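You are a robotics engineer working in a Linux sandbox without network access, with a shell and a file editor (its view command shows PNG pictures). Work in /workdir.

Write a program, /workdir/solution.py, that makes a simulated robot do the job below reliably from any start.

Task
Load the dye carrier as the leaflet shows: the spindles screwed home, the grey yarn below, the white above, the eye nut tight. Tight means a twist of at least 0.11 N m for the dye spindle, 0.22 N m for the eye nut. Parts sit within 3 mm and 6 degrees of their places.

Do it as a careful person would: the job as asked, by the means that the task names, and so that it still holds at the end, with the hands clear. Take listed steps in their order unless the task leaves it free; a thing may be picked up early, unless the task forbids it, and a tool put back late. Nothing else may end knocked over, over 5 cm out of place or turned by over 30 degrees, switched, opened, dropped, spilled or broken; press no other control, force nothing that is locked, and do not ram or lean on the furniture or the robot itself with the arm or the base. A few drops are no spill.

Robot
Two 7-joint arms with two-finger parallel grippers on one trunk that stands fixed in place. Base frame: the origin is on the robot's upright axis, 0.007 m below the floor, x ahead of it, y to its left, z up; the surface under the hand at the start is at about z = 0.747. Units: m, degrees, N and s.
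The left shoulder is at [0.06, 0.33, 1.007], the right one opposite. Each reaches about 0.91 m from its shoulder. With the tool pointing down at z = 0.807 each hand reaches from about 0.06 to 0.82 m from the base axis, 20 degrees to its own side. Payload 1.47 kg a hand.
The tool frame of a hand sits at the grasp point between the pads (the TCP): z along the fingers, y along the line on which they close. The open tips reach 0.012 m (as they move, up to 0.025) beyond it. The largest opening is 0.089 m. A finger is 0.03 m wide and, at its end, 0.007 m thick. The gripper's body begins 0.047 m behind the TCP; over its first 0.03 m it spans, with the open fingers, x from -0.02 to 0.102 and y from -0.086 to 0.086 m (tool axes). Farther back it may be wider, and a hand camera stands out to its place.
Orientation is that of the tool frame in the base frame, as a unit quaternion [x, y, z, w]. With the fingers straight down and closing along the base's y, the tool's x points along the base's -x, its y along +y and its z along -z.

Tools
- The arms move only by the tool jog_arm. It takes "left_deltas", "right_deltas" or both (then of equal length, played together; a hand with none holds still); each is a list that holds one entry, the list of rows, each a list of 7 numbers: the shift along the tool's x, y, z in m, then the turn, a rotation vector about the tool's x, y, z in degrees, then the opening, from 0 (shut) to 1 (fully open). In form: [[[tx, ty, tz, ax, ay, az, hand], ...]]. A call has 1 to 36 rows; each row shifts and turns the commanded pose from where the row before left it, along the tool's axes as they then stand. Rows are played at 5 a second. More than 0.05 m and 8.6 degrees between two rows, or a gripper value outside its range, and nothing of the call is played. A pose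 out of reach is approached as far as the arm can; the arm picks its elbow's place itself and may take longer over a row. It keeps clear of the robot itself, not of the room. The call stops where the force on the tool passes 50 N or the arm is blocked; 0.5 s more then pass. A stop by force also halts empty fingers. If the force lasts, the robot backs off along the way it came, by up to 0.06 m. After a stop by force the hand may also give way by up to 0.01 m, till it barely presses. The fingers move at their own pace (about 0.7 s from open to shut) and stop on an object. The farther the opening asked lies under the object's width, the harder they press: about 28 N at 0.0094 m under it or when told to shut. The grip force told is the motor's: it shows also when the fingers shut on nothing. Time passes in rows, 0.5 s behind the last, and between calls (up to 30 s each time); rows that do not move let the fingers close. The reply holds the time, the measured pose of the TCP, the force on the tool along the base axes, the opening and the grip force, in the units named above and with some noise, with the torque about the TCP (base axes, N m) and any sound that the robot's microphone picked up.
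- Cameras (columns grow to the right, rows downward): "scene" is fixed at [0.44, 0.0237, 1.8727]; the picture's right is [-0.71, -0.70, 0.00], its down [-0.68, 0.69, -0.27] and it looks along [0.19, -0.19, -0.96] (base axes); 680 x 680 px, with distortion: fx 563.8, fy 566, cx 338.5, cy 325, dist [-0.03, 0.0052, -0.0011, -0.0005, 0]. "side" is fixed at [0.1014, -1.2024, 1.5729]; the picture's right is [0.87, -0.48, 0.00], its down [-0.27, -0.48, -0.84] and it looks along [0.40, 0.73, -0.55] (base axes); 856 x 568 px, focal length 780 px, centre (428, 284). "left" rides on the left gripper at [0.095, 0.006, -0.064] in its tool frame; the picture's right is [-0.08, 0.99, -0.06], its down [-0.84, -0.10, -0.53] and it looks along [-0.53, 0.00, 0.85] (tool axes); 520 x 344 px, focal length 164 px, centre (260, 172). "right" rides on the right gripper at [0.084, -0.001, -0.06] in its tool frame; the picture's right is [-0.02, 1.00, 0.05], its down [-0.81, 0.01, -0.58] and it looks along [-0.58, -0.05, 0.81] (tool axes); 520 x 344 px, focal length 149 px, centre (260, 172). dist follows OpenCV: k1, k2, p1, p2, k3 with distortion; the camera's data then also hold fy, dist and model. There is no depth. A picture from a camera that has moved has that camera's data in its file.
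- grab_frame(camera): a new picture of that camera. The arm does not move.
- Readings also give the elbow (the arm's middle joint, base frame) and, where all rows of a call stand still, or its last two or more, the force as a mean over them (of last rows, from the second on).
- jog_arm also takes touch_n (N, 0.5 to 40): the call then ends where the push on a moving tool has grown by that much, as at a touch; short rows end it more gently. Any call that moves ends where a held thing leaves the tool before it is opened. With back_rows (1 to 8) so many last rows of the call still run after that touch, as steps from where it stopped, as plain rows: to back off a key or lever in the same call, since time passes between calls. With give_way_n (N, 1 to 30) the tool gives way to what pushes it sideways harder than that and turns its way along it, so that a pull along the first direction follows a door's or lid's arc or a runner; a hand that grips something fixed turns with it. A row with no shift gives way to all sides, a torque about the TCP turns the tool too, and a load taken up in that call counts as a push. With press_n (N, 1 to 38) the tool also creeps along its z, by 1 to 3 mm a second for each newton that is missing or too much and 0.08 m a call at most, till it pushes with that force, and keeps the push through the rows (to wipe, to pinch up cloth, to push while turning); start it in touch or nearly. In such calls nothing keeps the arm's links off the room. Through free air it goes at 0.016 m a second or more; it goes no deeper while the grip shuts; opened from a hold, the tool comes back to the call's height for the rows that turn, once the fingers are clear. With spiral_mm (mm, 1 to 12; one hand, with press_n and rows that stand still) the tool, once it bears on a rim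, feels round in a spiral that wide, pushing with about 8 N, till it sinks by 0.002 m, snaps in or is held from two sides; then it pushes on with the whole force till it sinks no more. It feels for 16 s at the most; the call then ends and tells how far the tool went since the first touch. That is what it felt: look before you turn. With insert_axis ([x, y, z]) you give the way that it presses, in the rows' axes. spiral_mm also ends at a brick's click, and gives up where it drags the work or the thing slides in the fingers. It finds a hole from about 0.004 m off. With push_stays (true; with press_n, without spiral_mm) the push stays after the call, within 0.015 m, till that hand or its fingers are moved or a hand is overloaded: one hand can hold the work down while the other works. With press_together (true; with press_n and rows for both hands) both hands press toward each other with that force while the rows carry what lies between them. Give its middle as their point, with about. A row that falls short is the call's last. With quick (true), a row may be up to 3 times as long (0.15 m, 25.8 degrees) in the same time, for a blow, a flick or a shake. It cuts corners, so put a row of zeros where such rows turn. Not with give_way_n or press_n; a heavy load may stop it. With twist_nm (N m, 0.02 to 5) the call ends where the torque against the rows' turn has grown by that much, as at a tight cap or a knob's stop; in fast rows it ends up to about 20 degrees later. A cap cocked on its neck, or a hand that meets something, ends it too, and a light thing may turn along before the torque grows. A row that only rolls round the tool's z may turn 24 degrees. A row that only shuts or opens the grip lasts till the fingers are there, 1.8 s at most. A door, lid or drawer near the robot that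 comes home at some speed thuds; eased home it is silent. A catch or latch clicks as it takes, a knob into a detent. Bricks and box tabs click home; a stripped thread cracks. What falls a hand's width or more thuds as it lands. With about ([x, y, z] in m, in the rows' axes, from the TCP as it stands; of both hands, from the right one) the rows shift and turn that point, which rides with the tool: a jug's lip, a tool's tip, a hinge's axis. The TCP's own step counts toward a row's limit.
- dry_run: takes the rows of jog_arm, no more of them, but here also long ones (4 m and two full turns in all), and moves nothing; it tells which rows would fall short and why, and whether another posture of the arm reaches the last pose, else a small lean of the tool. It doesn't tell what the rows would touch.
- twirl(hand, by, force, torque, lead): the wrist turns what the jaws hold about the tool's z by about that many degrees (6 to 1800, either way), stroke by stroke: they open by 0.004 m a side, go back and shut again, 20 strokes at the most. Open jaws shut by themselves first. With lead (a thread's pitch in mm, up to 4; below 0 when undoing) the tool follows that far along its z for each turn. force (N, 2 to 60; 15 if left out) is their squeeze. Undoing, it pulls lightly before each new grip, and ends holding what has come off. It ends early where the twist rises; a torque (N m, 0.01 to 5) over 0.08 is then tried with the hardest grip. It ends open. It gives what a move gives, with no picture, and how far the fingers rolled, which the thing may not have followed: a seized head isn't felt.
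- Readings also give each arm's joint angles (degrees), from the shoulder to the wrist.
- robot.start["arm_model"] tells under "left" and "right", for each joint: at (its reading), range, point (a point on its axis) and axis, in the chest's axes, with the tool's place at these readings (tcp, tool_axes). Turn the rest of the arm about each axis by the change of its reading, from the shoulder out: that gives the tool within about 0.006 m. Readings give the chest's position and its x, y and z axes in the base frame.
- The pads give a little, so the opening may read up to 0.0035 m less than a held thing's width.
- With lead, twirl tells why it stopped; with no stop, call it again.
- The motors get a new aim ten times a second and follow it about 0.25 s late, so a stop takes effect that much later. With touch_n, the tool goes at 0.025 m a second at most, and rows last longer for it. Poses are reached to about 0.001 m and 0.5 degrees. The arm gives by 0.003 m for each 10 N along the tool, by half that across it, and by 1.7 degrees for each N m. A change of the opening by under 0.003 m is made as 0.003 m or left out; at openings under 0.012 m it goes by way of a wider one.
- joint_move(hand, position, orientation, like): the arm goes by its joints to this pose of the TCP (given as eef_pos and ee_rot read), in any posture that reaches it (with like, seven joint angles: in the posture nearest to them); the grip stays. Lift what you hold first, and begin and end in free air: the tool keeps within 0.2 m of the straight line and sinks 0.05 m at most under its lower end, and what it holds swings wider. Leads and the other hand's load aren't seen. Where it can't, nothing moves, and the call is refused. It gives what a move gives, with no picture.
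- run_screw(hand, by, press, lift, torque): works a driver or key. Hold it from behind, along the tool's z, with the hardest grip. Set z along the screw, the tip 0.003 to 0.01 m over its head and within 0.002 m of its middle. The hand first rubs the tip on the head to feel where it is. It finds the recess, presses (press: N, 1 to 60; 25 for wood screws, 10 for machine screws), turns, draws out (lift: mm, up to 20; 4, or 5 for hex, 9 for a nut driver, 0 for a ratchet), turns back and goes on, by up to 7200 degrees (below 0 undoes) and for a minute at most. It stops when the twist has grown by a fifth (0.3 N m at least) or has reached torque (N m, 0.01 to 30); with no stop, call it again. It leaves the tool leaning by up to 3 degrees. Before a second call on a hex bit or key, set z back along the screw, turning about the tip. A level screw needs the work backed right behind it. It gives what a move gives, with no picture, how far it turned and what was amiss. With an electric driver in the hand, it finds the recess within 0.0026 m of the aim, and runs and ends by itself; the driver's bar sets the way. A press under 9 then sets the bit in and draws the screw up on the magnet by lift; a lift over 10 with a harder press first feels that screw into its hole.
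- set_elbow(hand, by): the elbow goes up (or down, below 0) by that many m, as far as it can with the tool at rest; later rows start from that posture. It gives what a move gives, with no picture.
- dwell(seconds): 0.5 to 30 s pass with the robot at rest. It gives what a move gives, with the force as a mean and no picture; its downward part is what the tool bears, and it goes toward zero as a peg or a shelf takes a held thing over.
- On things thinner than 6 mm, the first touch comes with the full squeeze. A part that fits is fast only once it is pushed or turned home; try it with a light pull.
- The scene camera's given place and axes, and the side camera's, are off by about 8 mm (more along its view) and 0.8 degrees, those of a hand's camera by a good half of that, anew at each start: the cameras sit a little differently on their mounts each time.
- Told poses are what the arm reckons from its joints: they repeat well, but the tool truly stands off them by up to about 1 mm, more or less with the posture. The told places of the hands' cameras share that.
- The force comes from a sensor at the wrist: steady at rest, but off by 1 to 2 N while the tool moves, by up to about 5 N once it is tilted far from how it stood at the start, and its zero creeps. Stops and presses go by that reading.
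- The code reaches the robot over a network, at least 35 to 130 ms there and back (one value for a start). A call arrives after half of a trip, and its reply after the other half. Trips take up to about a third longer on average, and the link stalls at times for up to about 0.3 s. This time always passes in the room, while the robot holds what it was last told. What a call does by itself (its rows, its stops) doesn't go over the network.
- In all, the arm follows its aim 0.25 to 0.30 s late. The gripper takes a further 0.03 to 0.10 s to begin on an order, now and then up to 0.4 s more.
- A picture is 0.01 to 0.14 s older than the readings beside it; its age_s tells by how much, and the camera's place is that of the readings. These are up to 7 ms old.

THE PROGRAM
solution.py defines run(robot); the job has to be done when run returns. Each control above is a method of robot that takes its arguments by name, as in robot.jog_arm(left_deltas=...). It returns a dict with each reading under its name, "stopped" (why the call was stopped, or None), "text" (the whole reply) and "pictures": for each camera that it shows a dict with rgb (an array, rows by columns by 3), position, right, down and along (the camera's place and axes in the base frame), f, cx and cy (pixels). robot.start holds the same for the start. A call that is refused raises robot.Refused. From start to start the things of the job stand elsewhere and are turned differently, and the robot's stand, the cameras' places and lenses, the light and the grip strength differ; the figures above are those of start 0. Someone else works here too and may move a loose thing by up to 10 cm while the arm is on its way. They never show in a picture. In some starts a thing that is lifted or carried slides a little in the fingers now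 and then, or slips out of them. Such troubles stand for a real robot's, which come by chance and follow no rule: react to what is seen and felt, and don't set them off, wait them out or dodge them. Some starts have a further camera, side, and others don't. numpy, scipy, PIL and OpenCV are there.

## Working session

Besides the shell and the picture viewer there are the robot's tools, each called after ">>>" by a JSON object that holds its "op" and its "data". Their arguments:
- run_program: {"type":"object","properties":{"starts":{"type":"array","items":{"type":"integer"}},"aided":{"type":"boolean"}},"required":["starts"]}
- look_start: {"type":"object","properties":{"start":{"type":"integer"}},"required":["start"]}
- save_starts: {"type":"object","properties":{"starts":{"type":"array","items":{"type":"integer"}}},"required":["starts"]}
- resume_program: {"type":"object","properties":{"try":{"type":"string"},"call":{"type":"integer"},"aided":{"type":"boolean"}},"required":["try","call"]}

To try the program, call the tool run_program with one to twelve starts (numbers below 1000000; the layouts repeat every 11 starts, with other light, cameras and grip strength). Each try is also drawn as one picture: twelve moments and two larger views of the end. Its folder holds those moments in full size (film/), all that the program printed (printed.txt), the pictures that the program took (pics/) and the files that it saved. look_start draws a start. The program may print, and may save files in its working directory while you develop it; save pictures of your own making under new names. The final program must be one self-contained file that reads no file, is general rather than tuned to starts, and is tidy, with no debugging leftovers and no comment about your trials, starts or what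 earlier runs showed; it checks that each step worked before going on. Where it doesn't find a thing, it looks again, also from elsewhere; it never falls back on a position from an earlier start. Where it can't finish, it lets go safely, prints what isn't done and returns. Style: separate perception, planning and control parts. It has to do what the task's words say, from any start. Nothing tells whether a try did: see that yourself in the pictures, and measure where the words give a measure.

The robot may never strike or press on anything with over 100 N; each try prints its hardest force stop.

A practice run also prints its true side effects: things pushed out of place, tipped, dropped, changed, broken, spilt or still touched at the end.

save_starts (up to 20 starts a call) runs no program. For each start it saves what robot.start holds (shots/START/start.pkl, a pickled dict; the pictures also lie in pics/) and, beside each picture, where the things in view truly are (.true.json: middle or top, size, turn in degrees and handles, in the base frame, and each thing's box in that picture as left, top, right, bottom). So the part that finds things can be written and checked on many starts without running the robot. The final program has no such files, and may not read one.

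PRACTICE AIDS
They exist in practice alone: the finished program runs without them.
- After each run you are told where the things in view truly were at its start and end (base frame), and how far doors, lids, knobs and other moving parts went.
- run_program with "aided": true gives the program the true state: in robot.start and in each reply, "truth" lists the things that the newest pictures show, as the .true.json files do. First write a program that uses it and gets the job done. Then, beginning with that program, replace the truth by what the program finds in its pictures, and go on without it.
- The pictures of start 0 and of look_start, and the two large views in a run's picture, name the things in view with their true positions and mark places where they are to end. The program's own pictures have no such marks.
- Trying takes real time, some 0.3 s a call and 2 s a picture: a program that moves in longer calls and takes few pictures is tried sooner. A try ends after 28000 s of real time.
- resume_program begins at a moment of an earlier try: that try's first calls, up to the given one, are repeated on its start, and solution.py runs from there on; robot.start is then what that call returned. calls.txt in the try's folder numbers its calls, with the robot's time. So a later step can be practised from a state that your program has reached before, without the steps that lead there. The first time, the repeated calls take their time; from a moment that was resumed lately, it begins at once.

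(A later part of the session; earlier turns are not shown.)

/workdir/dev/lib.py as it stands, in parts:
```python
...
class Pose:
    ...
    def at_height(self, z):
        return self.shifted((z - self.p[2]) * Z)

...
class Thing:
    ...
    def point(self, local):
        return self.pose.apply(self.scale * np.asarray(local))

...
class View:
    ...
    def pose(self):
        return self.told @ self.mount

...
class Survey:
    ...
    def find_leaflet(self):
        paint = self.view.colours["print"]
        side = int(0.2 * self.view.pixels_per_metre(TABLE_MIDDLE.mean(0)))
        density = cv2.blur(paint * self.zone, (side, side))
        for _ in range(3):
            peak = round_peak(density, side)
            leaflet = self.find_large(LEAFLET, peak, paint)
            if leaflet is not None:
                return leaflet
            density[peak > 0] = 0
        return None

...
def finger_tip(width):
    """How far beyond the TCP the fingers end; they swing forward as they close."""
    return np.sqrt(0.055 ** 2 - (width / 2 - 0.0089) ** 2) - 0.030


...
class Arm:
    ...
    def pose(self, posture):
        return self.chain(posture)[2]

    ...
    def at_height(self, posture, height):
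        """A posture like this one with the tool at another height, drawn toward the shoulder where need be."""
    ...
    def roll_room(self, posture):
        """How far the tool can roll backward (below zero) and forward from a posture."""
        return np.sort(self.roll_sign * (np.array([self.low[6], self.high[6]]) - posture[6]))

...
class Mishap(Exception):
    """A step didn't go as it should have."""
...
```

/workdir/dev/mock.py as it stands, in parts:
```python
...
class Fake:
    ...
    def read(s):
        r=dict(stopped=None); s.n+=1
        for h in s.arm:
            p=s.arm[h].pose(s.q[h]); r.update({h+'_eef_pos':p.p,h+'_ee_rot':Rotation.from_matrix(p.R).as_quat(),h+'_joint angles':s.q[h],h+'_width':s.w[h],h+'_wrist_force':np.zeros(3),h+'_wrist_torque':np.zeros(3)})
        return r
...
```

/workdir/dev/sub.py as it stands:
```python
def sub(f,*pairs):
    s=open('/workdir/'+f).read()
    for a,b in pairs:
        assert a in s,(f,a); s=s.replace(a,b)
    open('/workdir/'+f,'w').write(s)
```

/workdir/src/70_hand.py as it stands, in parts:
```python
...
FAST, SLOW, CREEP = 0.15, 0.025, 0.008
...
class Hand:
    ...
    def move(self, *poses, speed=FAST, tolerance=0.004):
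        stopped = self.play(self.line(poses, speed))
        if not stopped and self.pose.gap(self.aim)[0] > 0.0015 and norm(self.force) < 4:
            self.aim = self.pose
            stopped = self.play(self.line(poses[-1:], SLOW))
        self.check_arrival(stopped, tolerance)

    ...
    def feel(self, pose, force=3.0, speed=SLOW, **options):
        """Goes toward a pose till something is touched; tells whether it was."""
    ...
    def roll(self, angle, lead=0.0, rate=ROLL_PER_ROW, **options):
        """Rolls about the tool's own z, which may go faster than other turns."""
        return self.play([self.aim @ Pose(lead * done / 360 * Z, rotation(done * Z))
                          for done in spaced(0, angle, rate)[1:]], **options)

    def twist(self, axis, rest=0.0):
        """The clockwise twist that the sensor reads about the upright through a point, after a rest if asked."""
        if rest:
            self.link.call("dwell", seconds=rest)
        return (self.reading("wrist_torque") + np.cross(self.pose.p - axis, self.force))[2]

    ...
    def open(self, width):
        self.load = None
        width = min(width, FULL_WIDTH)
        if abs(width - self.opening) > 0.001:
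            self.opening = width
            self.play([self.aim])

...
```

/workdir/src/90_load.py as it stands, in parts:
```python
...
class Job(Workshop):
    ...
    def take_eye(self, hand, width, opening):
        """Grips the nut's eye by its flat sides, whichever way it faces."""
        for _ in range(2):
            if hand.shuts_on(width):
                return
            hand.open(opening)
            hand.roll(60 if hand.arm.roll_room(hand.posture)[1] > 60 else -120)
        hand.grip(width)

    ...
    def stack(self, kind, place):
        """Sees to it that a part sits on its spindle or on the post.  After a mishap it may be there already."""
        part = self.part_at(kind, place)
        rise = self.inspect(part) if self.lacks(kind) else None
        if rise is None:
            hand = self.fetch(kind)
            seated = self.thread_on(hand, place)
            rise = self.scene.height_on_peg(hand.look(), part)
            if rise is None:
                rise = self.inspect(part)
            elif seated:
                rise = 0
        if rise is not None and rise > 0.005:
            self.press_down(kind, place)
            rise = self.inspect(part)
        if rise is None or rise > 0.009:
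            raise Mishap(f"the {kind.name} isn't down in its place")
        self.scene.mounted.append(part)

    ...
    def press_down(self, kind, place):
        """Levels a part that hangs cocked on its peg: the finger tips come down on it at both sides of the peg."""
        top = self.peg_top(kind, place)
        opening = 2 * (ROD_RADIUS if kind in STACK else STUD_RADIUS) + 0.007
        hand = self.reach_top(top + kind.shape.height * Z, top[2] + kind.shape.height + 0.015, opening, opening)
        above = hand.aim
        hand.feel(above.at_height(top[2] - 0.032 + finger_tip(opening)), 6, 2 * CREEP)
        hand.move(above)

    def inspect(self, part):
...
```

```bash
cd /workdir && cat src/00_head.py; cat dev/spy.py; cat sm mk; cat dev/mock.py | head -150
```

```text
"""Loads the dye carrier as its leaflet shows.

Three spindles are screwed into the base.  Each takes a grey package, a spacer, a white package and a
sealing cone.  The star plate, the washer and the eye nut then go on the post.

The file has five parts: geometry, the shapes of things, perception, planning and control.
Units are metres, degrees, newtons and seconds; places are in the robot's base frame unless said otherwise.
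"""
from copy import copy
from dataclasses import dataclass, replace
from functools import cached_property
from itertools import product

import cv2
import numpy as np
from scipy.sparse.csgraph import dijkstra
from scipy.spatial import cKDTree
from scipy.spatial.transform import Rotation
import pickle as _pk, time as _tm, traceback as _tb, sys as _sys
CARRIER=replace(BASE)
_LOG=[]; _OUT=open('trace.txt','w')
def say(*a): print(*a,file=_OUT,flush=True)
def _r(v,n=4): return np.round(np.asarray(v,float),n).tolist()
def desc(t): return f"{t.kind.name[:14]} m={_r(t.middle)} yaw={bearing(t.pose.x):.1f} z={_r(t.pose.z,3)} s={t.scale:.4f} sc={t.score:.2f}"
_call=Link.call
def _spy(self,control,**a):
    st=[f.name for f in _tb.extract_stack()[:-1] if f.name not in('play','call','run','<module>','picture')][-3:]
    try: r=_call(self,control,**a)
    except Exception as e: say('REFUSED',e,_r(a['like'],0) if 'like' in a else '',_r(a['position'],3) if 'position' in a else ''); raise
    Link.n=getattr(Link,'n',0)+1
    if control=='grab_frame':
        W=_W[0]; h=[x for x in W.hands if x.side==a['camera']]
        pk=lambda t:(t.kind.name,t.kind is CARRIER,t.pose.p,t.pose.R,t.scale)
        _LOG.append(dict(n=Link.n,tag='/'.join(st),cam=a['camera'],pic=r['pictures'][a['camera']],truth=r.get('truth'),state={k:v for k,v in self.readings.items() if k not in('pictures','text','truth')},
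            mount=(h[0].mount.p,h[0].mount.R) if h else None,tone=h[0].table_tone if h else None,load=pk(h[0].load) if h and h[0].load else None,table=W.scene.table,things=[pk(t) for t in W.scene.things()]))
        say(Link.n,'PIC',len(_LOG)-1,a['camera'],'/'.join(st))
    else:
        h=Link.h=a.get('hand') or ('left' if 'left_deltas' in a else 'right' if 'right_deltas' in a else getattr(Link,'h','right'))
        ex=[l.replace('the force on the tool changed by as much as was asked; the commanded pose','TOUCH|').split('|')[0][:100] for l in r['text'].split('\n') if not l.startswith(('chest','left_','right_','time')) and 'joints allow' not in l]
        dq=np.abs(np.array(a['like'])-r[h+'_joint angles']).max() if 'like' in a else 0
        say(Link.n,r['time'],h[0],'/'.join(st),*r[h+'_eef_pos'],'F',*r[h+'_wrist_force'],'T',*r[h+'_wrist_torque'],'w',r[h+'_width'],'q7',r[h+'_joint angles'][6],f'dq={dq:.0f}' if dq>5 else '',*ex)
    return r
Link.call=_spy
_W=[]; _init=Workshop.__init__
def _ini(self,robot):
    _W[:]=[self]
    if 'left' not in robot.start.get('pictures',{}) or 'right' not in robot.start['pictures']:
        if 'left_eef_pos' not in robot.start: robot.start.update(robot.dwell(seconds=.5)); Link.n=getattr(Link,'n',0)+1
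        robot.start['pictures']={c:robot.grab_frame(camera=c)['pictures'][c] for c in('left','right')}; Link.n=getattr(Link,'n',0)+2
    _init(self,robot)
_CONST={k:v for k,v in list(globals().items()) if isinstance(v,Kind) or isinstance(v,type) and v.__module__==Pose.__module__}
class _P(_pk.Pickler):
    def persistent_id(s,o):
        if isinstance(o,Link): return 'link'
        if isinstance(o,(Kind,type)): return next((k for k,v in _CONST.items() if v is o),None)
def checkpoint(W,tag='',sfx=''):
    import os; os.makedirs('ck',exist_ok=True); n=getattr(Link,'n',0)
    W._readings={k:v for k,v in W.link.readings.items() if k not in('pictures','text')}
    with open(f'ck/{n}{sfx}.pkl','wb') as f: _P(f).dump(W.__dict__)
    say('CHECKPOINT',n,tag)
def restore(cls,robot,name,n):
    Link.n=n; W=cls(robot)
    class U(_pk.Unpickler):
        def persistent_load(s,k): return W.link if k=='link' else _CONST[k]
    W.__dict__.update(U(open(f'/workdir/runs/{name}/ck/{n}.pkl','rb')).load()); return W
Workshop.__init__=_ini
_rc=Scene.read_close
def _rc2(self,view,target,*a):
    m=target.middle; ok=_rc(self,view,target,*a); tr=_LOG[-1]['truth'] or []
    e=min([target.middle-t['centre'] for t in tr],key=norm,default=np.zeros(3))
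    say('   SEE',ok,desc(target),'moved',_r((target.middle-m)*1000,1),'err',_r(e*1000,1)); return ok
Scene.read_close=_rc2
_ro=Scene.read_overhead
def _ro2(self,view):
    _ro(self,view); say('   SURVEY',*[f"{t.kind.name.split()[-1 if t.kind.shape is not PACKAGE else 0]}({t.middle[0]:.2f},{t.middle[1]:.2f},{t.score:.2f})" for t in [self.base,*self.loose,*self.fixtures.values()] if t])
Scene.read_overhead=_ro2
def dump():
    for e in _LOG:
        if 'rgb' in e['pic']: e['pic']=dict(e['pic']); e['png']=cv2.imencode('.png',e['pic'].pop('rgb'))[1].tobytes()
    _pk.dump(_LOG,open('log.pkl','wb'))
def guarded(f):
    def run(robot):
        try: f(robot)
        except Exception: say(_tb.format_exc()); print(_tb.format_exc()[-90:])
        finally: dump()
    return run

_rb=Scene.read_base
def _rb2(self,view,*a):
    p=self.base.pose; ok=_rb(self,view,*a); say('   BASE',ok,desc(self.base),'moved',_r((self.base.pose.p-p.p)*1000,1)); return ok
Scene.read_base=_rb2
_rl=read_load
def _true(m,name=''): return min([t['centre']-m for t in _LOG[-1]['truth'] or [] if name.split()[-1] in t['name']],key=norm,default=np.zeros(3))
def read_load(view,load,tool):
    s=_rl(view,load,tool); h=[h for h in _W[0].hands if h.side==_LOG[-1]['cam']][0]
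    say('   LOAD',load.kind.name,'d',_r((s.middle-load.middle)*1000,1),'rot',_r(rotation_vector(s.pose.R@load.pose.R.T)[1],1),f'sc={s.score:.2f}','TRUE',_r(_true(h.held.middle,load.kind.name)@tool.R*1000,1)); return s
_hp=Scene.height_on_peg
def _hp2(self,view,part):
    r=_hp(self,view,part); p=part.at(self.base.pose@part.pose)
    say('   PEG',part.kind.name,r and round(r,4),'sc',round(match(view,p.shifted((r or 0)*Z),view.colours[p.kind.colour],1,self.covers(p)).score,2),'true',_r(_true(p.middle,part.kind.name)*1000,1)); return r
Scene.height_on_peg=_hp2
_to=Workshop.touch
def _to2(self,hand,point,d):
    z=_to(self,hand,point,d); say('   TOUCH',_r(point),'rise',_r((z-point[2])*1000,1)); return z
Workshop.touch=_to2
_th=Job.thread_on
def _th2(self,*a):
    r=_th(self,*a); say('   SEATED',r); return r
Job.thread_on=_th2
_ss=Scene.set_scale
def _ss2(self,k):
    say('   SCALE',_r(k),'true',_r([t['size'][2]/.1804 for t in _LOG[0]['truth'] or [] if 'base' in t['name']])); _ss(self,k)
Scene.set_scale=_ss2
_ps=Job.persist
def _ps2(self,method,*a):
    self.done=getattr(self,'done',0); checkpoint(self,f'step {self.done} {method.__name__} '+' '.join(x.name for x in a if isinstance(x,Kind)))
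    if self.done>=globals().get('STOP_AT',99): raise SystemError('dev stop')
    ok=_ps(self,method,*a); self.done+=1; return ok
Job.persist=_ps2
def _mi(self,*a):
    Exception.__init__(self,*a); 
    if isinstance(self,Refusal): return
    say('MISHAP',*a); Mishap.n=getattr(Mishap,'n',0)+1; checkpoint(_W[0],'mishap','m')
    if Mishap.n>=globals().get('MAX_MISHAPS',99): raise SystemError(f'dev stop: {a}')
Mishap.__init__=_mi
@guarded
def run(robot):
    if 'RESUME' in globals():
        J=restore(Job,robot,*RESUME); st=Job.steps; k=J.done; Job.steps=lambda s:st(s)[k:]
    else: J=Job(robot)
    J.run()
#!/bin/bash
# sm N : summary of the runs of batch N
for d in $(ls -dv /workdir/runs/$(printf %03d $1)_*); do echo "== $(basename $d) $(grep CHECKPOINT.*step $d/trace.txt | tail -1)"; awk '/CHECKPOINT.*step/{s=$4" "$5; k=$2} /^[0-9]/{c=$1} /^MISHAP/{print "  ",c,"(ck "k")",s,$0} /^[A-Za-z]*Error/&&!/SystemError/{print} /heard/&&!/left the tool/{print "   ",$1,$4,substr($0,index($0,"heard"),30)}' $d/trace.txt | cut -c1-170; done
#!/bin/bash
# mk from to : mock runs on two cores
cd /workdir; export OMP_NUM_THREADS=1 OPENBLAS_NUM_THREADS=1; ./build.sh; cp dev/lib.py /tmp/lib_used.py
if [ $# = 2 ]; then L=$(seq $1 $2); else L="$@"; fi
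echo $L | tr ' ' '\n' | xargs -P2 -n1 python3 dev/mock.py 2>&1 | sed "s,np.float64,,g" | cut -c1-300
# usage: mock.py seeds...  (0-10 real layouts, others random). Kinematics only, perfect perception.
exec(open('/workdir/dev/dbg.py').read())
import traceback, lib, os
cv2.setNumThreads(1)
S0=pickle.load(open('/workdir/shots/0/start.pkl','rb'))
class Fake:
    class Refused(Exception): pass
    def __init__(s):
        s.start=S0; s.arm={h:Arm(h,S0) for h in('left','right')}; s.q={h:np.array(S0[h+'_joint angles']) for h in s.arm}; s.n=0
        for a in s.arm.values(): a.low=a.low-LIMIT_MARGIN; a.high=a.high+LIMIT_MARGIN
        s.cmd={h:s.arm[h].pose(s.q[h]) for h in s.arm}; s.w={h:FULL_WIDTH for h in s.arm}; s.start={**S0,**s.read()}
    def read(s):
        r=dict(stopped=None); s.n+=1
        for h in s.arm:
            p=s.arm[h].pose(s.q[h]); r.update({h+'_eef_pos':p.p,h+'_ee_rot':Rotation.from_matrix(p.R).as_quat(),h+'_joint angles':s.q[h],h+'_width':s.w[h],h+'_wrist_force':np.zeros(3),h+'_wrist_torque':np.zeros(3)})
        return r
    def jog_arm(s,left_deltas=None,right_deltas=None,**o):
        h='left' if left_deltas else 'right'; H=J.hands[h=='right']; st='/'.join(f.name for f in traceback.extract_stack()[-6:-3]); worst=0
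        cloud=J.planner.cloud()
        for r in (left_deltas or right_deltas)[0]:
            s.cmd[h]=s.cmd[h]@Pose(r[:3],rotation(r[3:6])); q=s.arm[h].solve(s.cmd[h],s.q[h])
            w=r[6]*FULL_WIDTH; s.w[h]=max(w,H.__dict__.get('on',0))
            if w>H.__dict__.get('on',0): H.on=0
            if q is None: s.cmd[h]=s.arm[h].pose(s.q[h]); OUT.append('SHORT:'+st); break
            s.q[h]=q
        worst=H.arm.hand_clearance(s.cmd[h],s.w[h],cloud)
        if worst<-.003 and 'touch' not in st and 'nut' not in st and 'eye' not in st and 'wr' not in st: OUT.append(f'HIT{worst*1000:.0f}:{st}')
        return s.read()
    def joint_move(s,hand,position,like,orientation):
        s.q[hand]=np.array(like); s.cmd[hand]=s.arm[hand].pose(s.q[hand]); return s.read()
def layout(seed):
    if seed<11:
        pic,th,off=pickle.load(open(f'/workdir/dev/lay/sv_r{seed}.pkl','rb')); v=View(pic); v.table_tone=v.tone_at(TABLE_MIDDLE)
        th=[unpk(t).shifted(off) for t in th]
        if seed==8: th.append(Thing(CONE,Pose((.6,.09,.742)),th[0].scale))
        return th,v.on_plane(table_corners(v),.742)
    g=np.random.default_rng(seed); U=g.uniform; k=U(.94,1.06); z=.742
    F=Pose((U(.5,.76),U(-.18,.18),z),rotation(U(-8,8)*Z))
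    def put(kind,x,y,R,z0=0): 
        t=Thing(kind,Pose(R=F.R@R),k).resting_on(z+z0); return t.shifted(level(F.apply((x,y,0))-t.middle))
    yaw=lambda a=None:rotation((U(0,360) if a is None else a)*Z)
    sx,sy=U(0,.12),U(-.45,-.28)
    while norm(level(F.apply((sx,sy,0))-(.06,-.33,0)))>.8: sx-=.02
    th=[put(BASE,0,0,yaw()),put(RACK,U(-.06,.06),U(.14,.27),yaw(0)),put(LEAFLET,U(.26,.34),U(-.08,.15),yaw(90)@rotation(30*X)),put(BLOCK,sx,sy,yaw()),put(STAR,sx+U(-.015,.015),sy+U(-.015,.015),yaw(),BLOCK_TOP*k)]
    for kind in[SPINDLE]*3+[NUT,WASHER]+[GREY,WHITE,SPACER,CONE]*3:
        while 1:
            tilt=kind.rests[0][0] if seed<1000 or g.random()>.25 else kind.rests[-1][0]
            t=put(kind,U(-.32,.22),U(-.05 if kind is SPINDLE else -.48,-.1 if kind is NUT else .52),yaw()@rotation(tilt*X))
            if t.middle[0]<.3 or abs(t.middle[1])>.6 or min(norm(level(t.middle-(.06,y,0))) for y in(.33,-.33))>.86: continue
            c=np.vstack([o.skin for o in th if o.kind is not STAR or t.skin[:,2].max()>z+.013]); 
            if cKDTree(c[:,:2]).query(t.skin[:,:2])[0].min()>.008: th.append(t); break
    x0=min(-.42,.24-F.p[0])
    return th,F.apply([(x0,-.65,0),(.5,-.65,0),(.5,.7,0),(x0,.7,0)])
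def ro(s,view):
    if s.base: return
    th,s.corners=layout(seed); s.base=th[0]; s.fixtures={t.kind:t for t in th if t.kind in(RACK,BLOCK,LEAFLET)}; s.loose=[t for t in th[1:] if t.kind not in s.fixtures]
class V:
    def __init__(s,*a): s.mount=Pose()
    def tone_at(s,p): return 0
lib.View=V; Link.picture=lambda s,c:None; Hand.look=lambda s:V()
Scene.read_overhead=ro; Scene.read_close=lambda *a:True; Scene.read_base=lambda *a:True; Scene.height_on_peg=lambda *a:0.
Scene.locate=lambda s,v,t,*a:t; Scene.seek=lambda *a:None; lib.fit=lambda v,t,*a:replace(t,score=1); lib.read_load=lambda v,l,t:l
def feel(s,pose,*a,**k):
    f=sys._getframe(1)
    if f.f_code.co_name=='touch': s.move(f.f_locals['pose']); return True
    if f.f_code.co_name=='start_screw': s.move(s.aim.at_height(f.f_locals['entry'])); return True
    if f.f_code.co_name=='descend' and len(a)>1: s.move(pose.shifted((.005-FLOOR_GAP)*Z)); return True
    if f.f_code.co_name=='lay_down' and k: return True
    s.move(pose); return False
Hand.feel=feel; Hand.is_held_fast=lambda s:True
def so(s,w): s.on=w; s.opening=0; s.play([s.aim]); s.load_width=w; return True
Hand.shuts_on=so
def wr(s,axis,w,t,arc,step): s.grip(w); s.turn(arc,axis); return True
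Hand.wrench=wr; roll=Hand.roll; Hand.roll=lambda s,*a,**k:roll(s,*a,**k) or k.get('twist_nm')==.1
def mi(s,*a):
    Exception.__init__(s,*a); OUT.append(f'MISHAP[{STEP}] {a[0]} '+'/'.join(f.name for f in traceback.extract_stack()[-5:-1]))
    if 'clear way' in a[0]:
        l=sys._getframe(1).f_locals; h=l['hand']; P=J.planner; A=h.arm
        for nm,q in(('start',h.posture),('goal',l['posture'])):
            print(seed,nm,q.round(),A.pose(q).p,h.load and h.load.kind.name,{k:(round(A.hand_clearance(A.pose(q),h.width,c),3),round(A.limb_clearance(q,c,J.scene.table),3)) for k,c in(('stand',P.stand),('things',P.cloud()[len(P.stand):]),('other',J.other(h).bulk))})
        for ht in(.18,.28,.4)*('V' in os.environ):
            up=A.at_height(h.posture,J.scene.table+ht); print('up',up.round(),A.pose(up).p)
            for a,b in((h.posture,up),(up,l['posture'])):
                for k,c in(('stand',P.stand),('things',P.cloud()[len(P.stand):]),('other',J.other(h).bulk)):
                    v=[(int(1000*A.hand_clearance(A.pose(q),h.width,c)),int(1000*A.limb_clearance(q,c,J.scene.table))) for q in np.linspace(a,b,14)]
                    if np.min(v)<30: print('  ',k,v)
    pickle.dump([(t.kind.name,False,t.pose.p,t.pose.R,t.scale) for t in J.scene.things()],open(f'/tmp/mock_{seed}.pkl','wb'))
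    raise SystemExit
Mishap.__init__=mi
def spy(cls,name,f):
    o=getattr(cls,name)
    def g(s,*a,**k): r=o(s,*a,**k); x=f(r,*a); x and OUT.append(x); return r
    setattr(cls,name,g)
spy(Workshop,'shift',lambda r,t,*a:'sh:'+t.kind.name.split()[-1][:4]+'/'+sys._getframe(2).f_code.co_name[:2])
spy(Workshop,'slide_base',lambda r,g,*a:f'B({g[0]:.2f},{g[1]:.2f})')
spy(Hand,'wrench',lambda r,ax,w,t,arc,st:'arc18' if arc==18 else '')
spy(Planner,'passing',lambda r,*a:r and f'h{a[0].pose(r.option[0]).p[2]-.742:.2f}'.replace('0.',''))
spy(Router,'shortest',lambda r,a,b,s,m:m<.02 and 'TIGHT')
for seed in map(int,sys.argv[1:]):
    OUT=[]; t0=time.time(); R=Fake(); J=Job(R); STEP='survey'
    try:
        J.survey()
        for STEP,m,*a in J.steps(): m(*a)
        STEP='end'; J.withdraw()
    except SystemExit: pass
    print(seed,f'{time.time()-t0:.0f}s',R.n,f'w{len(J.planner.workers)}',*[o+(f'x{OUT.count(o)}' if OUT.count(o)>1 else '') for o in dict.fromkeys(OUT)],flush=True)
```

```bash
cd /workdir && cat > /tmp/e.py <<'E'
exec(open('dev/sub.py').read())
sub('src/90_load.py',
('''        hand.feel(above.at_height(top[2] - 0.032 + finger_tip(opening)), 6, 2 * CREEP)
        hand.move(above)
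''','''        for _ in range(3):
            hand.face_anew()
            hand.feel(hand.aim.at_height(top[2] - 0.032 + finger_tip(opening)), 8, 2 * CREEP)
            hand.move(hand.aim.at_height(above))
'''),
('        above = hand.aim\n','        above = hand.aim.p[2]\n'),
('''            hand.roll(60 if hand.arm.roll_room(hand.posture)[1] > 60 else -120)
''','''            hand.face_anew()
'''),
('if rise is None or rise > 0.009:','if rise is None or rise > 0.007:'))
sub('src/70_hand.py',
('''    def twist(self, axis, rest=0.0):''','''    def face_anew(self):
        """Rolls till the fingers close along a line that is 60 degrees on."""
        self.roll(60 if self.arm.roll_room(self.posture)[1] > 60 else -120)

    def twist(self, axis, rest=0.0):'''))
E
python3 /tmp/e.py; ./mk 2 3; grep -h "PEG" runs/02[89]_*/trace.txt | awk '{print $2,$3,$4,$5}' | sed 's/ sc.*//' | sort | uniq -c | sort -k2 | head -60
```

```text
3 47s 609 w2 B(0.48,0.08) h20x4 TIGHTx2 sh:pack/fex2 sh:spac/fe
2 57s 629 w2 B(0.54,0.00) h26x2 sh:spin/fex2 h20 sh:pack/ma TIGHTx2 sh:pack/fe sh:spac/fe sh:plat/fe
     15 grey package -0.002
     20 grey package -0.004
     28 grey package -0.006
      5 grey package 0.0
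      1 grey package 0.002
     32 package spacer -0.002
      2 package spacer -0.004
      1 package spacer -0.006
     21 package spacer 0.0
     13 package spacer 0.002
     27 sealing cone -0.002
     21 sealing cone 0.0
      7 sealing cone 0.002
      7 sealing cone 0.004
      7 sealing cone 0.006
      1 star plate -0.002
      2 star plate 0.0
      8 star plate 0.002
     11 star plate 0.004
      1 star plate 0.006
      4 thick washer -0.002
      5 thick washer -0.004
      9 thick washer 0.0
      3 thick washer 0.002
      1 thick washer 0.004
      5 thick washer None
     17 white package -0.002
     14 white package -0.004
      4 white package -0.006
     20 white package 0.0
      8 white package 0.002
      6 white package 0.004
```

```bash
cd /workdir && grep -n "press_down\|PEG\|CHECKPOINT" runs/033_*/trace.txt | cut -c1-170 | grep -B2 -A3 "press_down/feel" | head -80; grep -n "^[A-Z_, ]* = " src/20_shapes.py | cut -c1-200; grep -m2 "SCALE\|BASE" runs/029_start37/trace.txt
```

```text
129:267 440.6 r press_down/reach_top/open 0.4896 -0.0049 0.9708 F 0.0 0.4 -0.2 T -0.06 0.0 -0.01 w 0.0236 q7 -45.4 
130:268 441.4 r press_down/reach_top/move 0.4899 -0.0099 0.9708 F 0.0 0.7 0.2 T -0.11 0.01 -0.02 w 0.0236 q7 -45.9 
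131:269 444.6 r stack/press_down/feel 0.49 -0.0091 0.9391 F -0.2 0.7 0.2 T -0.13 -0.01 -0.02 w 0.0236 q7 -45.7  stopped in row 13 (right hand): TOUCH
132:270 445.6 r stack/press_down/move 0.4896 -0.0094 0.9709 F 0.0 0.5 -0.1 T -0.07 0.0 -0.01 w 0.0236 q7 -45.8 
137:   PEG package spacer -0.0 sc 0.92 true [-1.5, 1.2, -0.0]
138:CHECKPOINT 273 step 2 white package
--
235:357 568.6 r press_down/reach_top/open 0.4898 -0.0062 0.9714 F 0.3 0.7 0.2 T -0.1 0.05 -0.01 w 0.0228 q7 -35.6 
236:358 569.6 r press_down/reach_top/move 0.4891 -0.0078 0.9719 F 0.0 0.8 0.6 T -0.12 0.0 -0.02 w 0.0228 q7 -36.1 
237:359 573.0 r stack/press_down/feel 0.4901 -0.0077 0.936 F -0.1 0.5 0.2 T -0.09 0.0 -0.01 w 0.0228 q7 -36.0  stopped in row 14 (right hand): TOUCH
238:360 574.1 r stack/press_down/move 0.4895 -0.0082 0.9716 F -0.2 0.5 -0.1 T -0.08 -0.03 0.0 w 0.0228 q7 -36.1 
243:   PEG sealing cone 0.0137 sc 0.85 true [-1.7, 1.4, 16.8]
254:   PEG sealing cone 0.0098 sc 0.89 true [-2.3, 3.8, 16.8]
--
266:382 623.1 r press_down/reach_top/settle 0.4886 -0.0081 0.9593 F 0.0 0.9 0.1 T -0.13 0.01 -0.01 w 0.0224 q7 0.7 
267:383 624.0 r press_down/reach_top/feel 0.4886 -0.0081 0.9593 F 0.0 0.7 0.1 T -0.1 0.01 -0.02 w 0.0224 q7 0.7 
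268:384 626.7 r stack/press_down/feel 0.49 -0.0081 0.9331 F 0.1 1.1 0.0 T -0.16 0.02 -0.01 w 0.0224 q7 0.7  stopped in row 11 (right hand): TOUCH
269:385 627.6 r stack/press_down/move 0.4891 -0.0087 0.9601 F 0.1 1.0 0.0 T -0.14 0.03 -0.02 w 0.0224 q7 0.7 
274:   PEG sealing cone -0.0021 sc 0.84 true [-1.4, 0.4, -0.2]
275:CHECKPOINT 388 step 4 star plate
--
306:412 666.3 r press_down/reach_top/open 0.5119 -0.0611 0.9956 F 0.0 0.9 0.0 T -0.14 0.01 -0.01 w 0.0167 q7 0.4 
308:414 668.1 r press_down/reach_top/feel 0.5122 -0.062 0.9655 F 0.0 0.9 0.3 T -0.13 0.01 -0.02 w 0.0167 q7 0.4 
309:415 672.0 r persist/press_down/feel 0.5126 -0.0613 0.9232 F -0.3 0.6 0.8 T -0.08 -0.01 -0.02 w 0.0167 q7 0.5  stopped in row 16 (right hand): TOUCH
310:416 673.0 r persist/press_down/move 0.512 -0.0619 0.9645 F 0.3 0.8 -0.1 T -0.13 0.07 -0.02 w 0.0167 q7 0.5 
311:CHECKPOINT 416 step 5 thick washer
454:   PEG thick washer 0.0036 sc 0.82 true [1.3, 1.4, -1.4]
455:553 896.6 l press_down/reach_top/open 0.5116 -0.063 0.9869 F -0.9 1.1 -1.5 T -0.2 -0.14 0.01 w 0.0167 q7 -39.2 
456:554 897.5 l press_down/reach_top/move 0.5097 -0.0641 0.987 F -0.7 0.9 -1.4 T -0.16 -0.12 0.0 w 0.0167 q7 -39.0 
457:555 902.0 l persist/press_down/feel 0.51 -0.0642 0.9323 F -0.9 0.8 -0.1 T -0.14 -0.17 0.02 w 0.0167 q7 -38.6  stopped in row 20 (left hand): TOUCH
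458:556 903.1 l persist/press_down/move 0.5095 -0.0645 0.9862 F -0.6 0.8 -1.3 T -0.15 -0.1 0.01 w 0.0167 q7 -38.8 
8:FACETS = 16
9:EDGE_STEP = 0.0025
10:SKIN_STEP = 0.005
165:PLATE_RADIUS, PLATE_TOP = 0.095, 0.012
166:SEAT_CIRCLE, BOSS_RADIUS, BOSS_TOP = 0.062, 0.015, 0.026
167:POST_RADIUS, POST_SHOULDER, POST_TOP = 0.009, 0.1535, 0.1804
168:STUD_RADIUS, STUD_LENGTH = 0.005, 0.010
169:COLLAR_RADIUS, COLLAR_TOP = 0.016, 0.022
170:ROD_RADIUS, SPINDLE_LENGTH = 0.008, 0.150
171:NUT_RADIUS, NUT_BODY, EYE_RADIUS, EYE_WIRE, EYE_HEIGHT = 0.015, 0.016, 0.016, 0.004, 0.0352
172:STAR_ARM, STAR_THICKNESS, BLOCK_TOP = 0.009, 0.005, 0.0148
173:SEAT_BEARINGS = (0, 120, 240)
174:SEATS = SEAT_CIRCLE * heading(np.array(SEAT_BEARINGS))
175:SPINDLE_FOOT = BOSS_TOP - STUD_LENGTH
176:THREAD_PITCH = 0.0015
184:PACKAGE = Shape(Drum(0.0268, 0.002, 0.0437), Drum(0.0115, 0, 0.046, circles=(0.0088,)))
185:PACKAGE_RESTS = ((0, (0,)), (90, range(0, 180, 12)))
186:BASE = Kind("carrier base", 1, "steel",
191:SPINDLE = Kind("dye spindle", 3, "polished", Shape(*spindle_solids((0, 0, 0))), ((94, range(0, 360, 3)),))
192:SEATED_SPINDLES = [spindle_solids(seat + SPINDLE_FOOT * Z) for seat in SEATS]
193:CARRIERS = [replace(BASE, shape=Shape(*sum(SEATED_SPINDLES[:count], BASE.shape.solids))) for count in range(4)]
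194:POST_AND_BOSSES = replace(BASE, shape=Shape(*BASE.shape.solids[1:]))
195:GREY = Kind("grey package", 3, "grey", PACKAGE, PACKAGE_RESTS)
196:SPACER = Kind("package spacer", 3, "orange", Shape(Drum(0.024, 0, 0.009, circles=(0.0088,))))
197:WHITE = Kind("white package", 3, "white", PACKAGE, PACKAGE_RESTS)
198:CONE = Kind("sealing cone", 3, "black", Shape(Drum(0.022, 0, 0.007), Drum(0.022, 0.007, 0.013, 0.013, (0.0088,))))
199:STAR = Kind("star plate", 1, "steel",
205:WASHER = Kind("thick washer", 1, "yellow", Shape(Drum(0.015, 0, 0.008, circles=(0.006,))))
206:NUT = Kind("eye nut", 1, "polished",
209:RACK = Kind("rack", 1, "wood",
213:BLOCK = Kind("block", 1, "wood", Shape(Drum(0.0385, 0, BLOCK_TOP)))
214:LEAFLET = Kind("leaflet", 1, "print", Shape(Box((-0.225, -0.001, 0), (0.225, 0.001, 0.32), step=0.01)),
   SCALE 0.9512 true [0.9479]
   BASE True carrier base m=[0.5127, -0.0653, 0.8346] yaw=113.6 z=[0.0, 0.0, 1.0] s=0.9512 sc=0.91 moved [1.0, -2.7, 0.0]
```

```bash
cd /workdir && cat > /tmp/e.py <<'E'
exec(open('dev/sub.py').read())
sub('src/90_load.py',
('''        above = hand.aim.p[2]
        for _ in range(3):
            hand.face_anew()
            hand.feel(hand.aim.at_height(top[2] - 0.032 + finger_tip(opening)), 8, 2 * CREEP)
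            hand.move(hand.aim.at_height(above))
''','''        above = hand.aim.p[2]
        down = max(top[2] - 0.028, self.scene.base.point(place + kind.shape.height * Z)[2]) + finger_tip(opening)
        for _ in range(4):
            hand.feel(hand.aim.at_height(down - 0.004), 8, 2 * CREEP)
            reached = hand.pose.p[2]
            hand.move(hand.aim.at_height(above))
            if reached < down + 0.004:
                return
            hand.face_anew()
        raise Mishap(f"the {kind.name} stays stuck on its peg")
'''),
('if rise is None or rise > 0.007:','if rise is None or rise > 0.009:'))
E
python3 /tmp/e.py; ./go 'MAX_MISHAPS=14'; cp -r src /tmp/src_034
```

```text
(no output)
```

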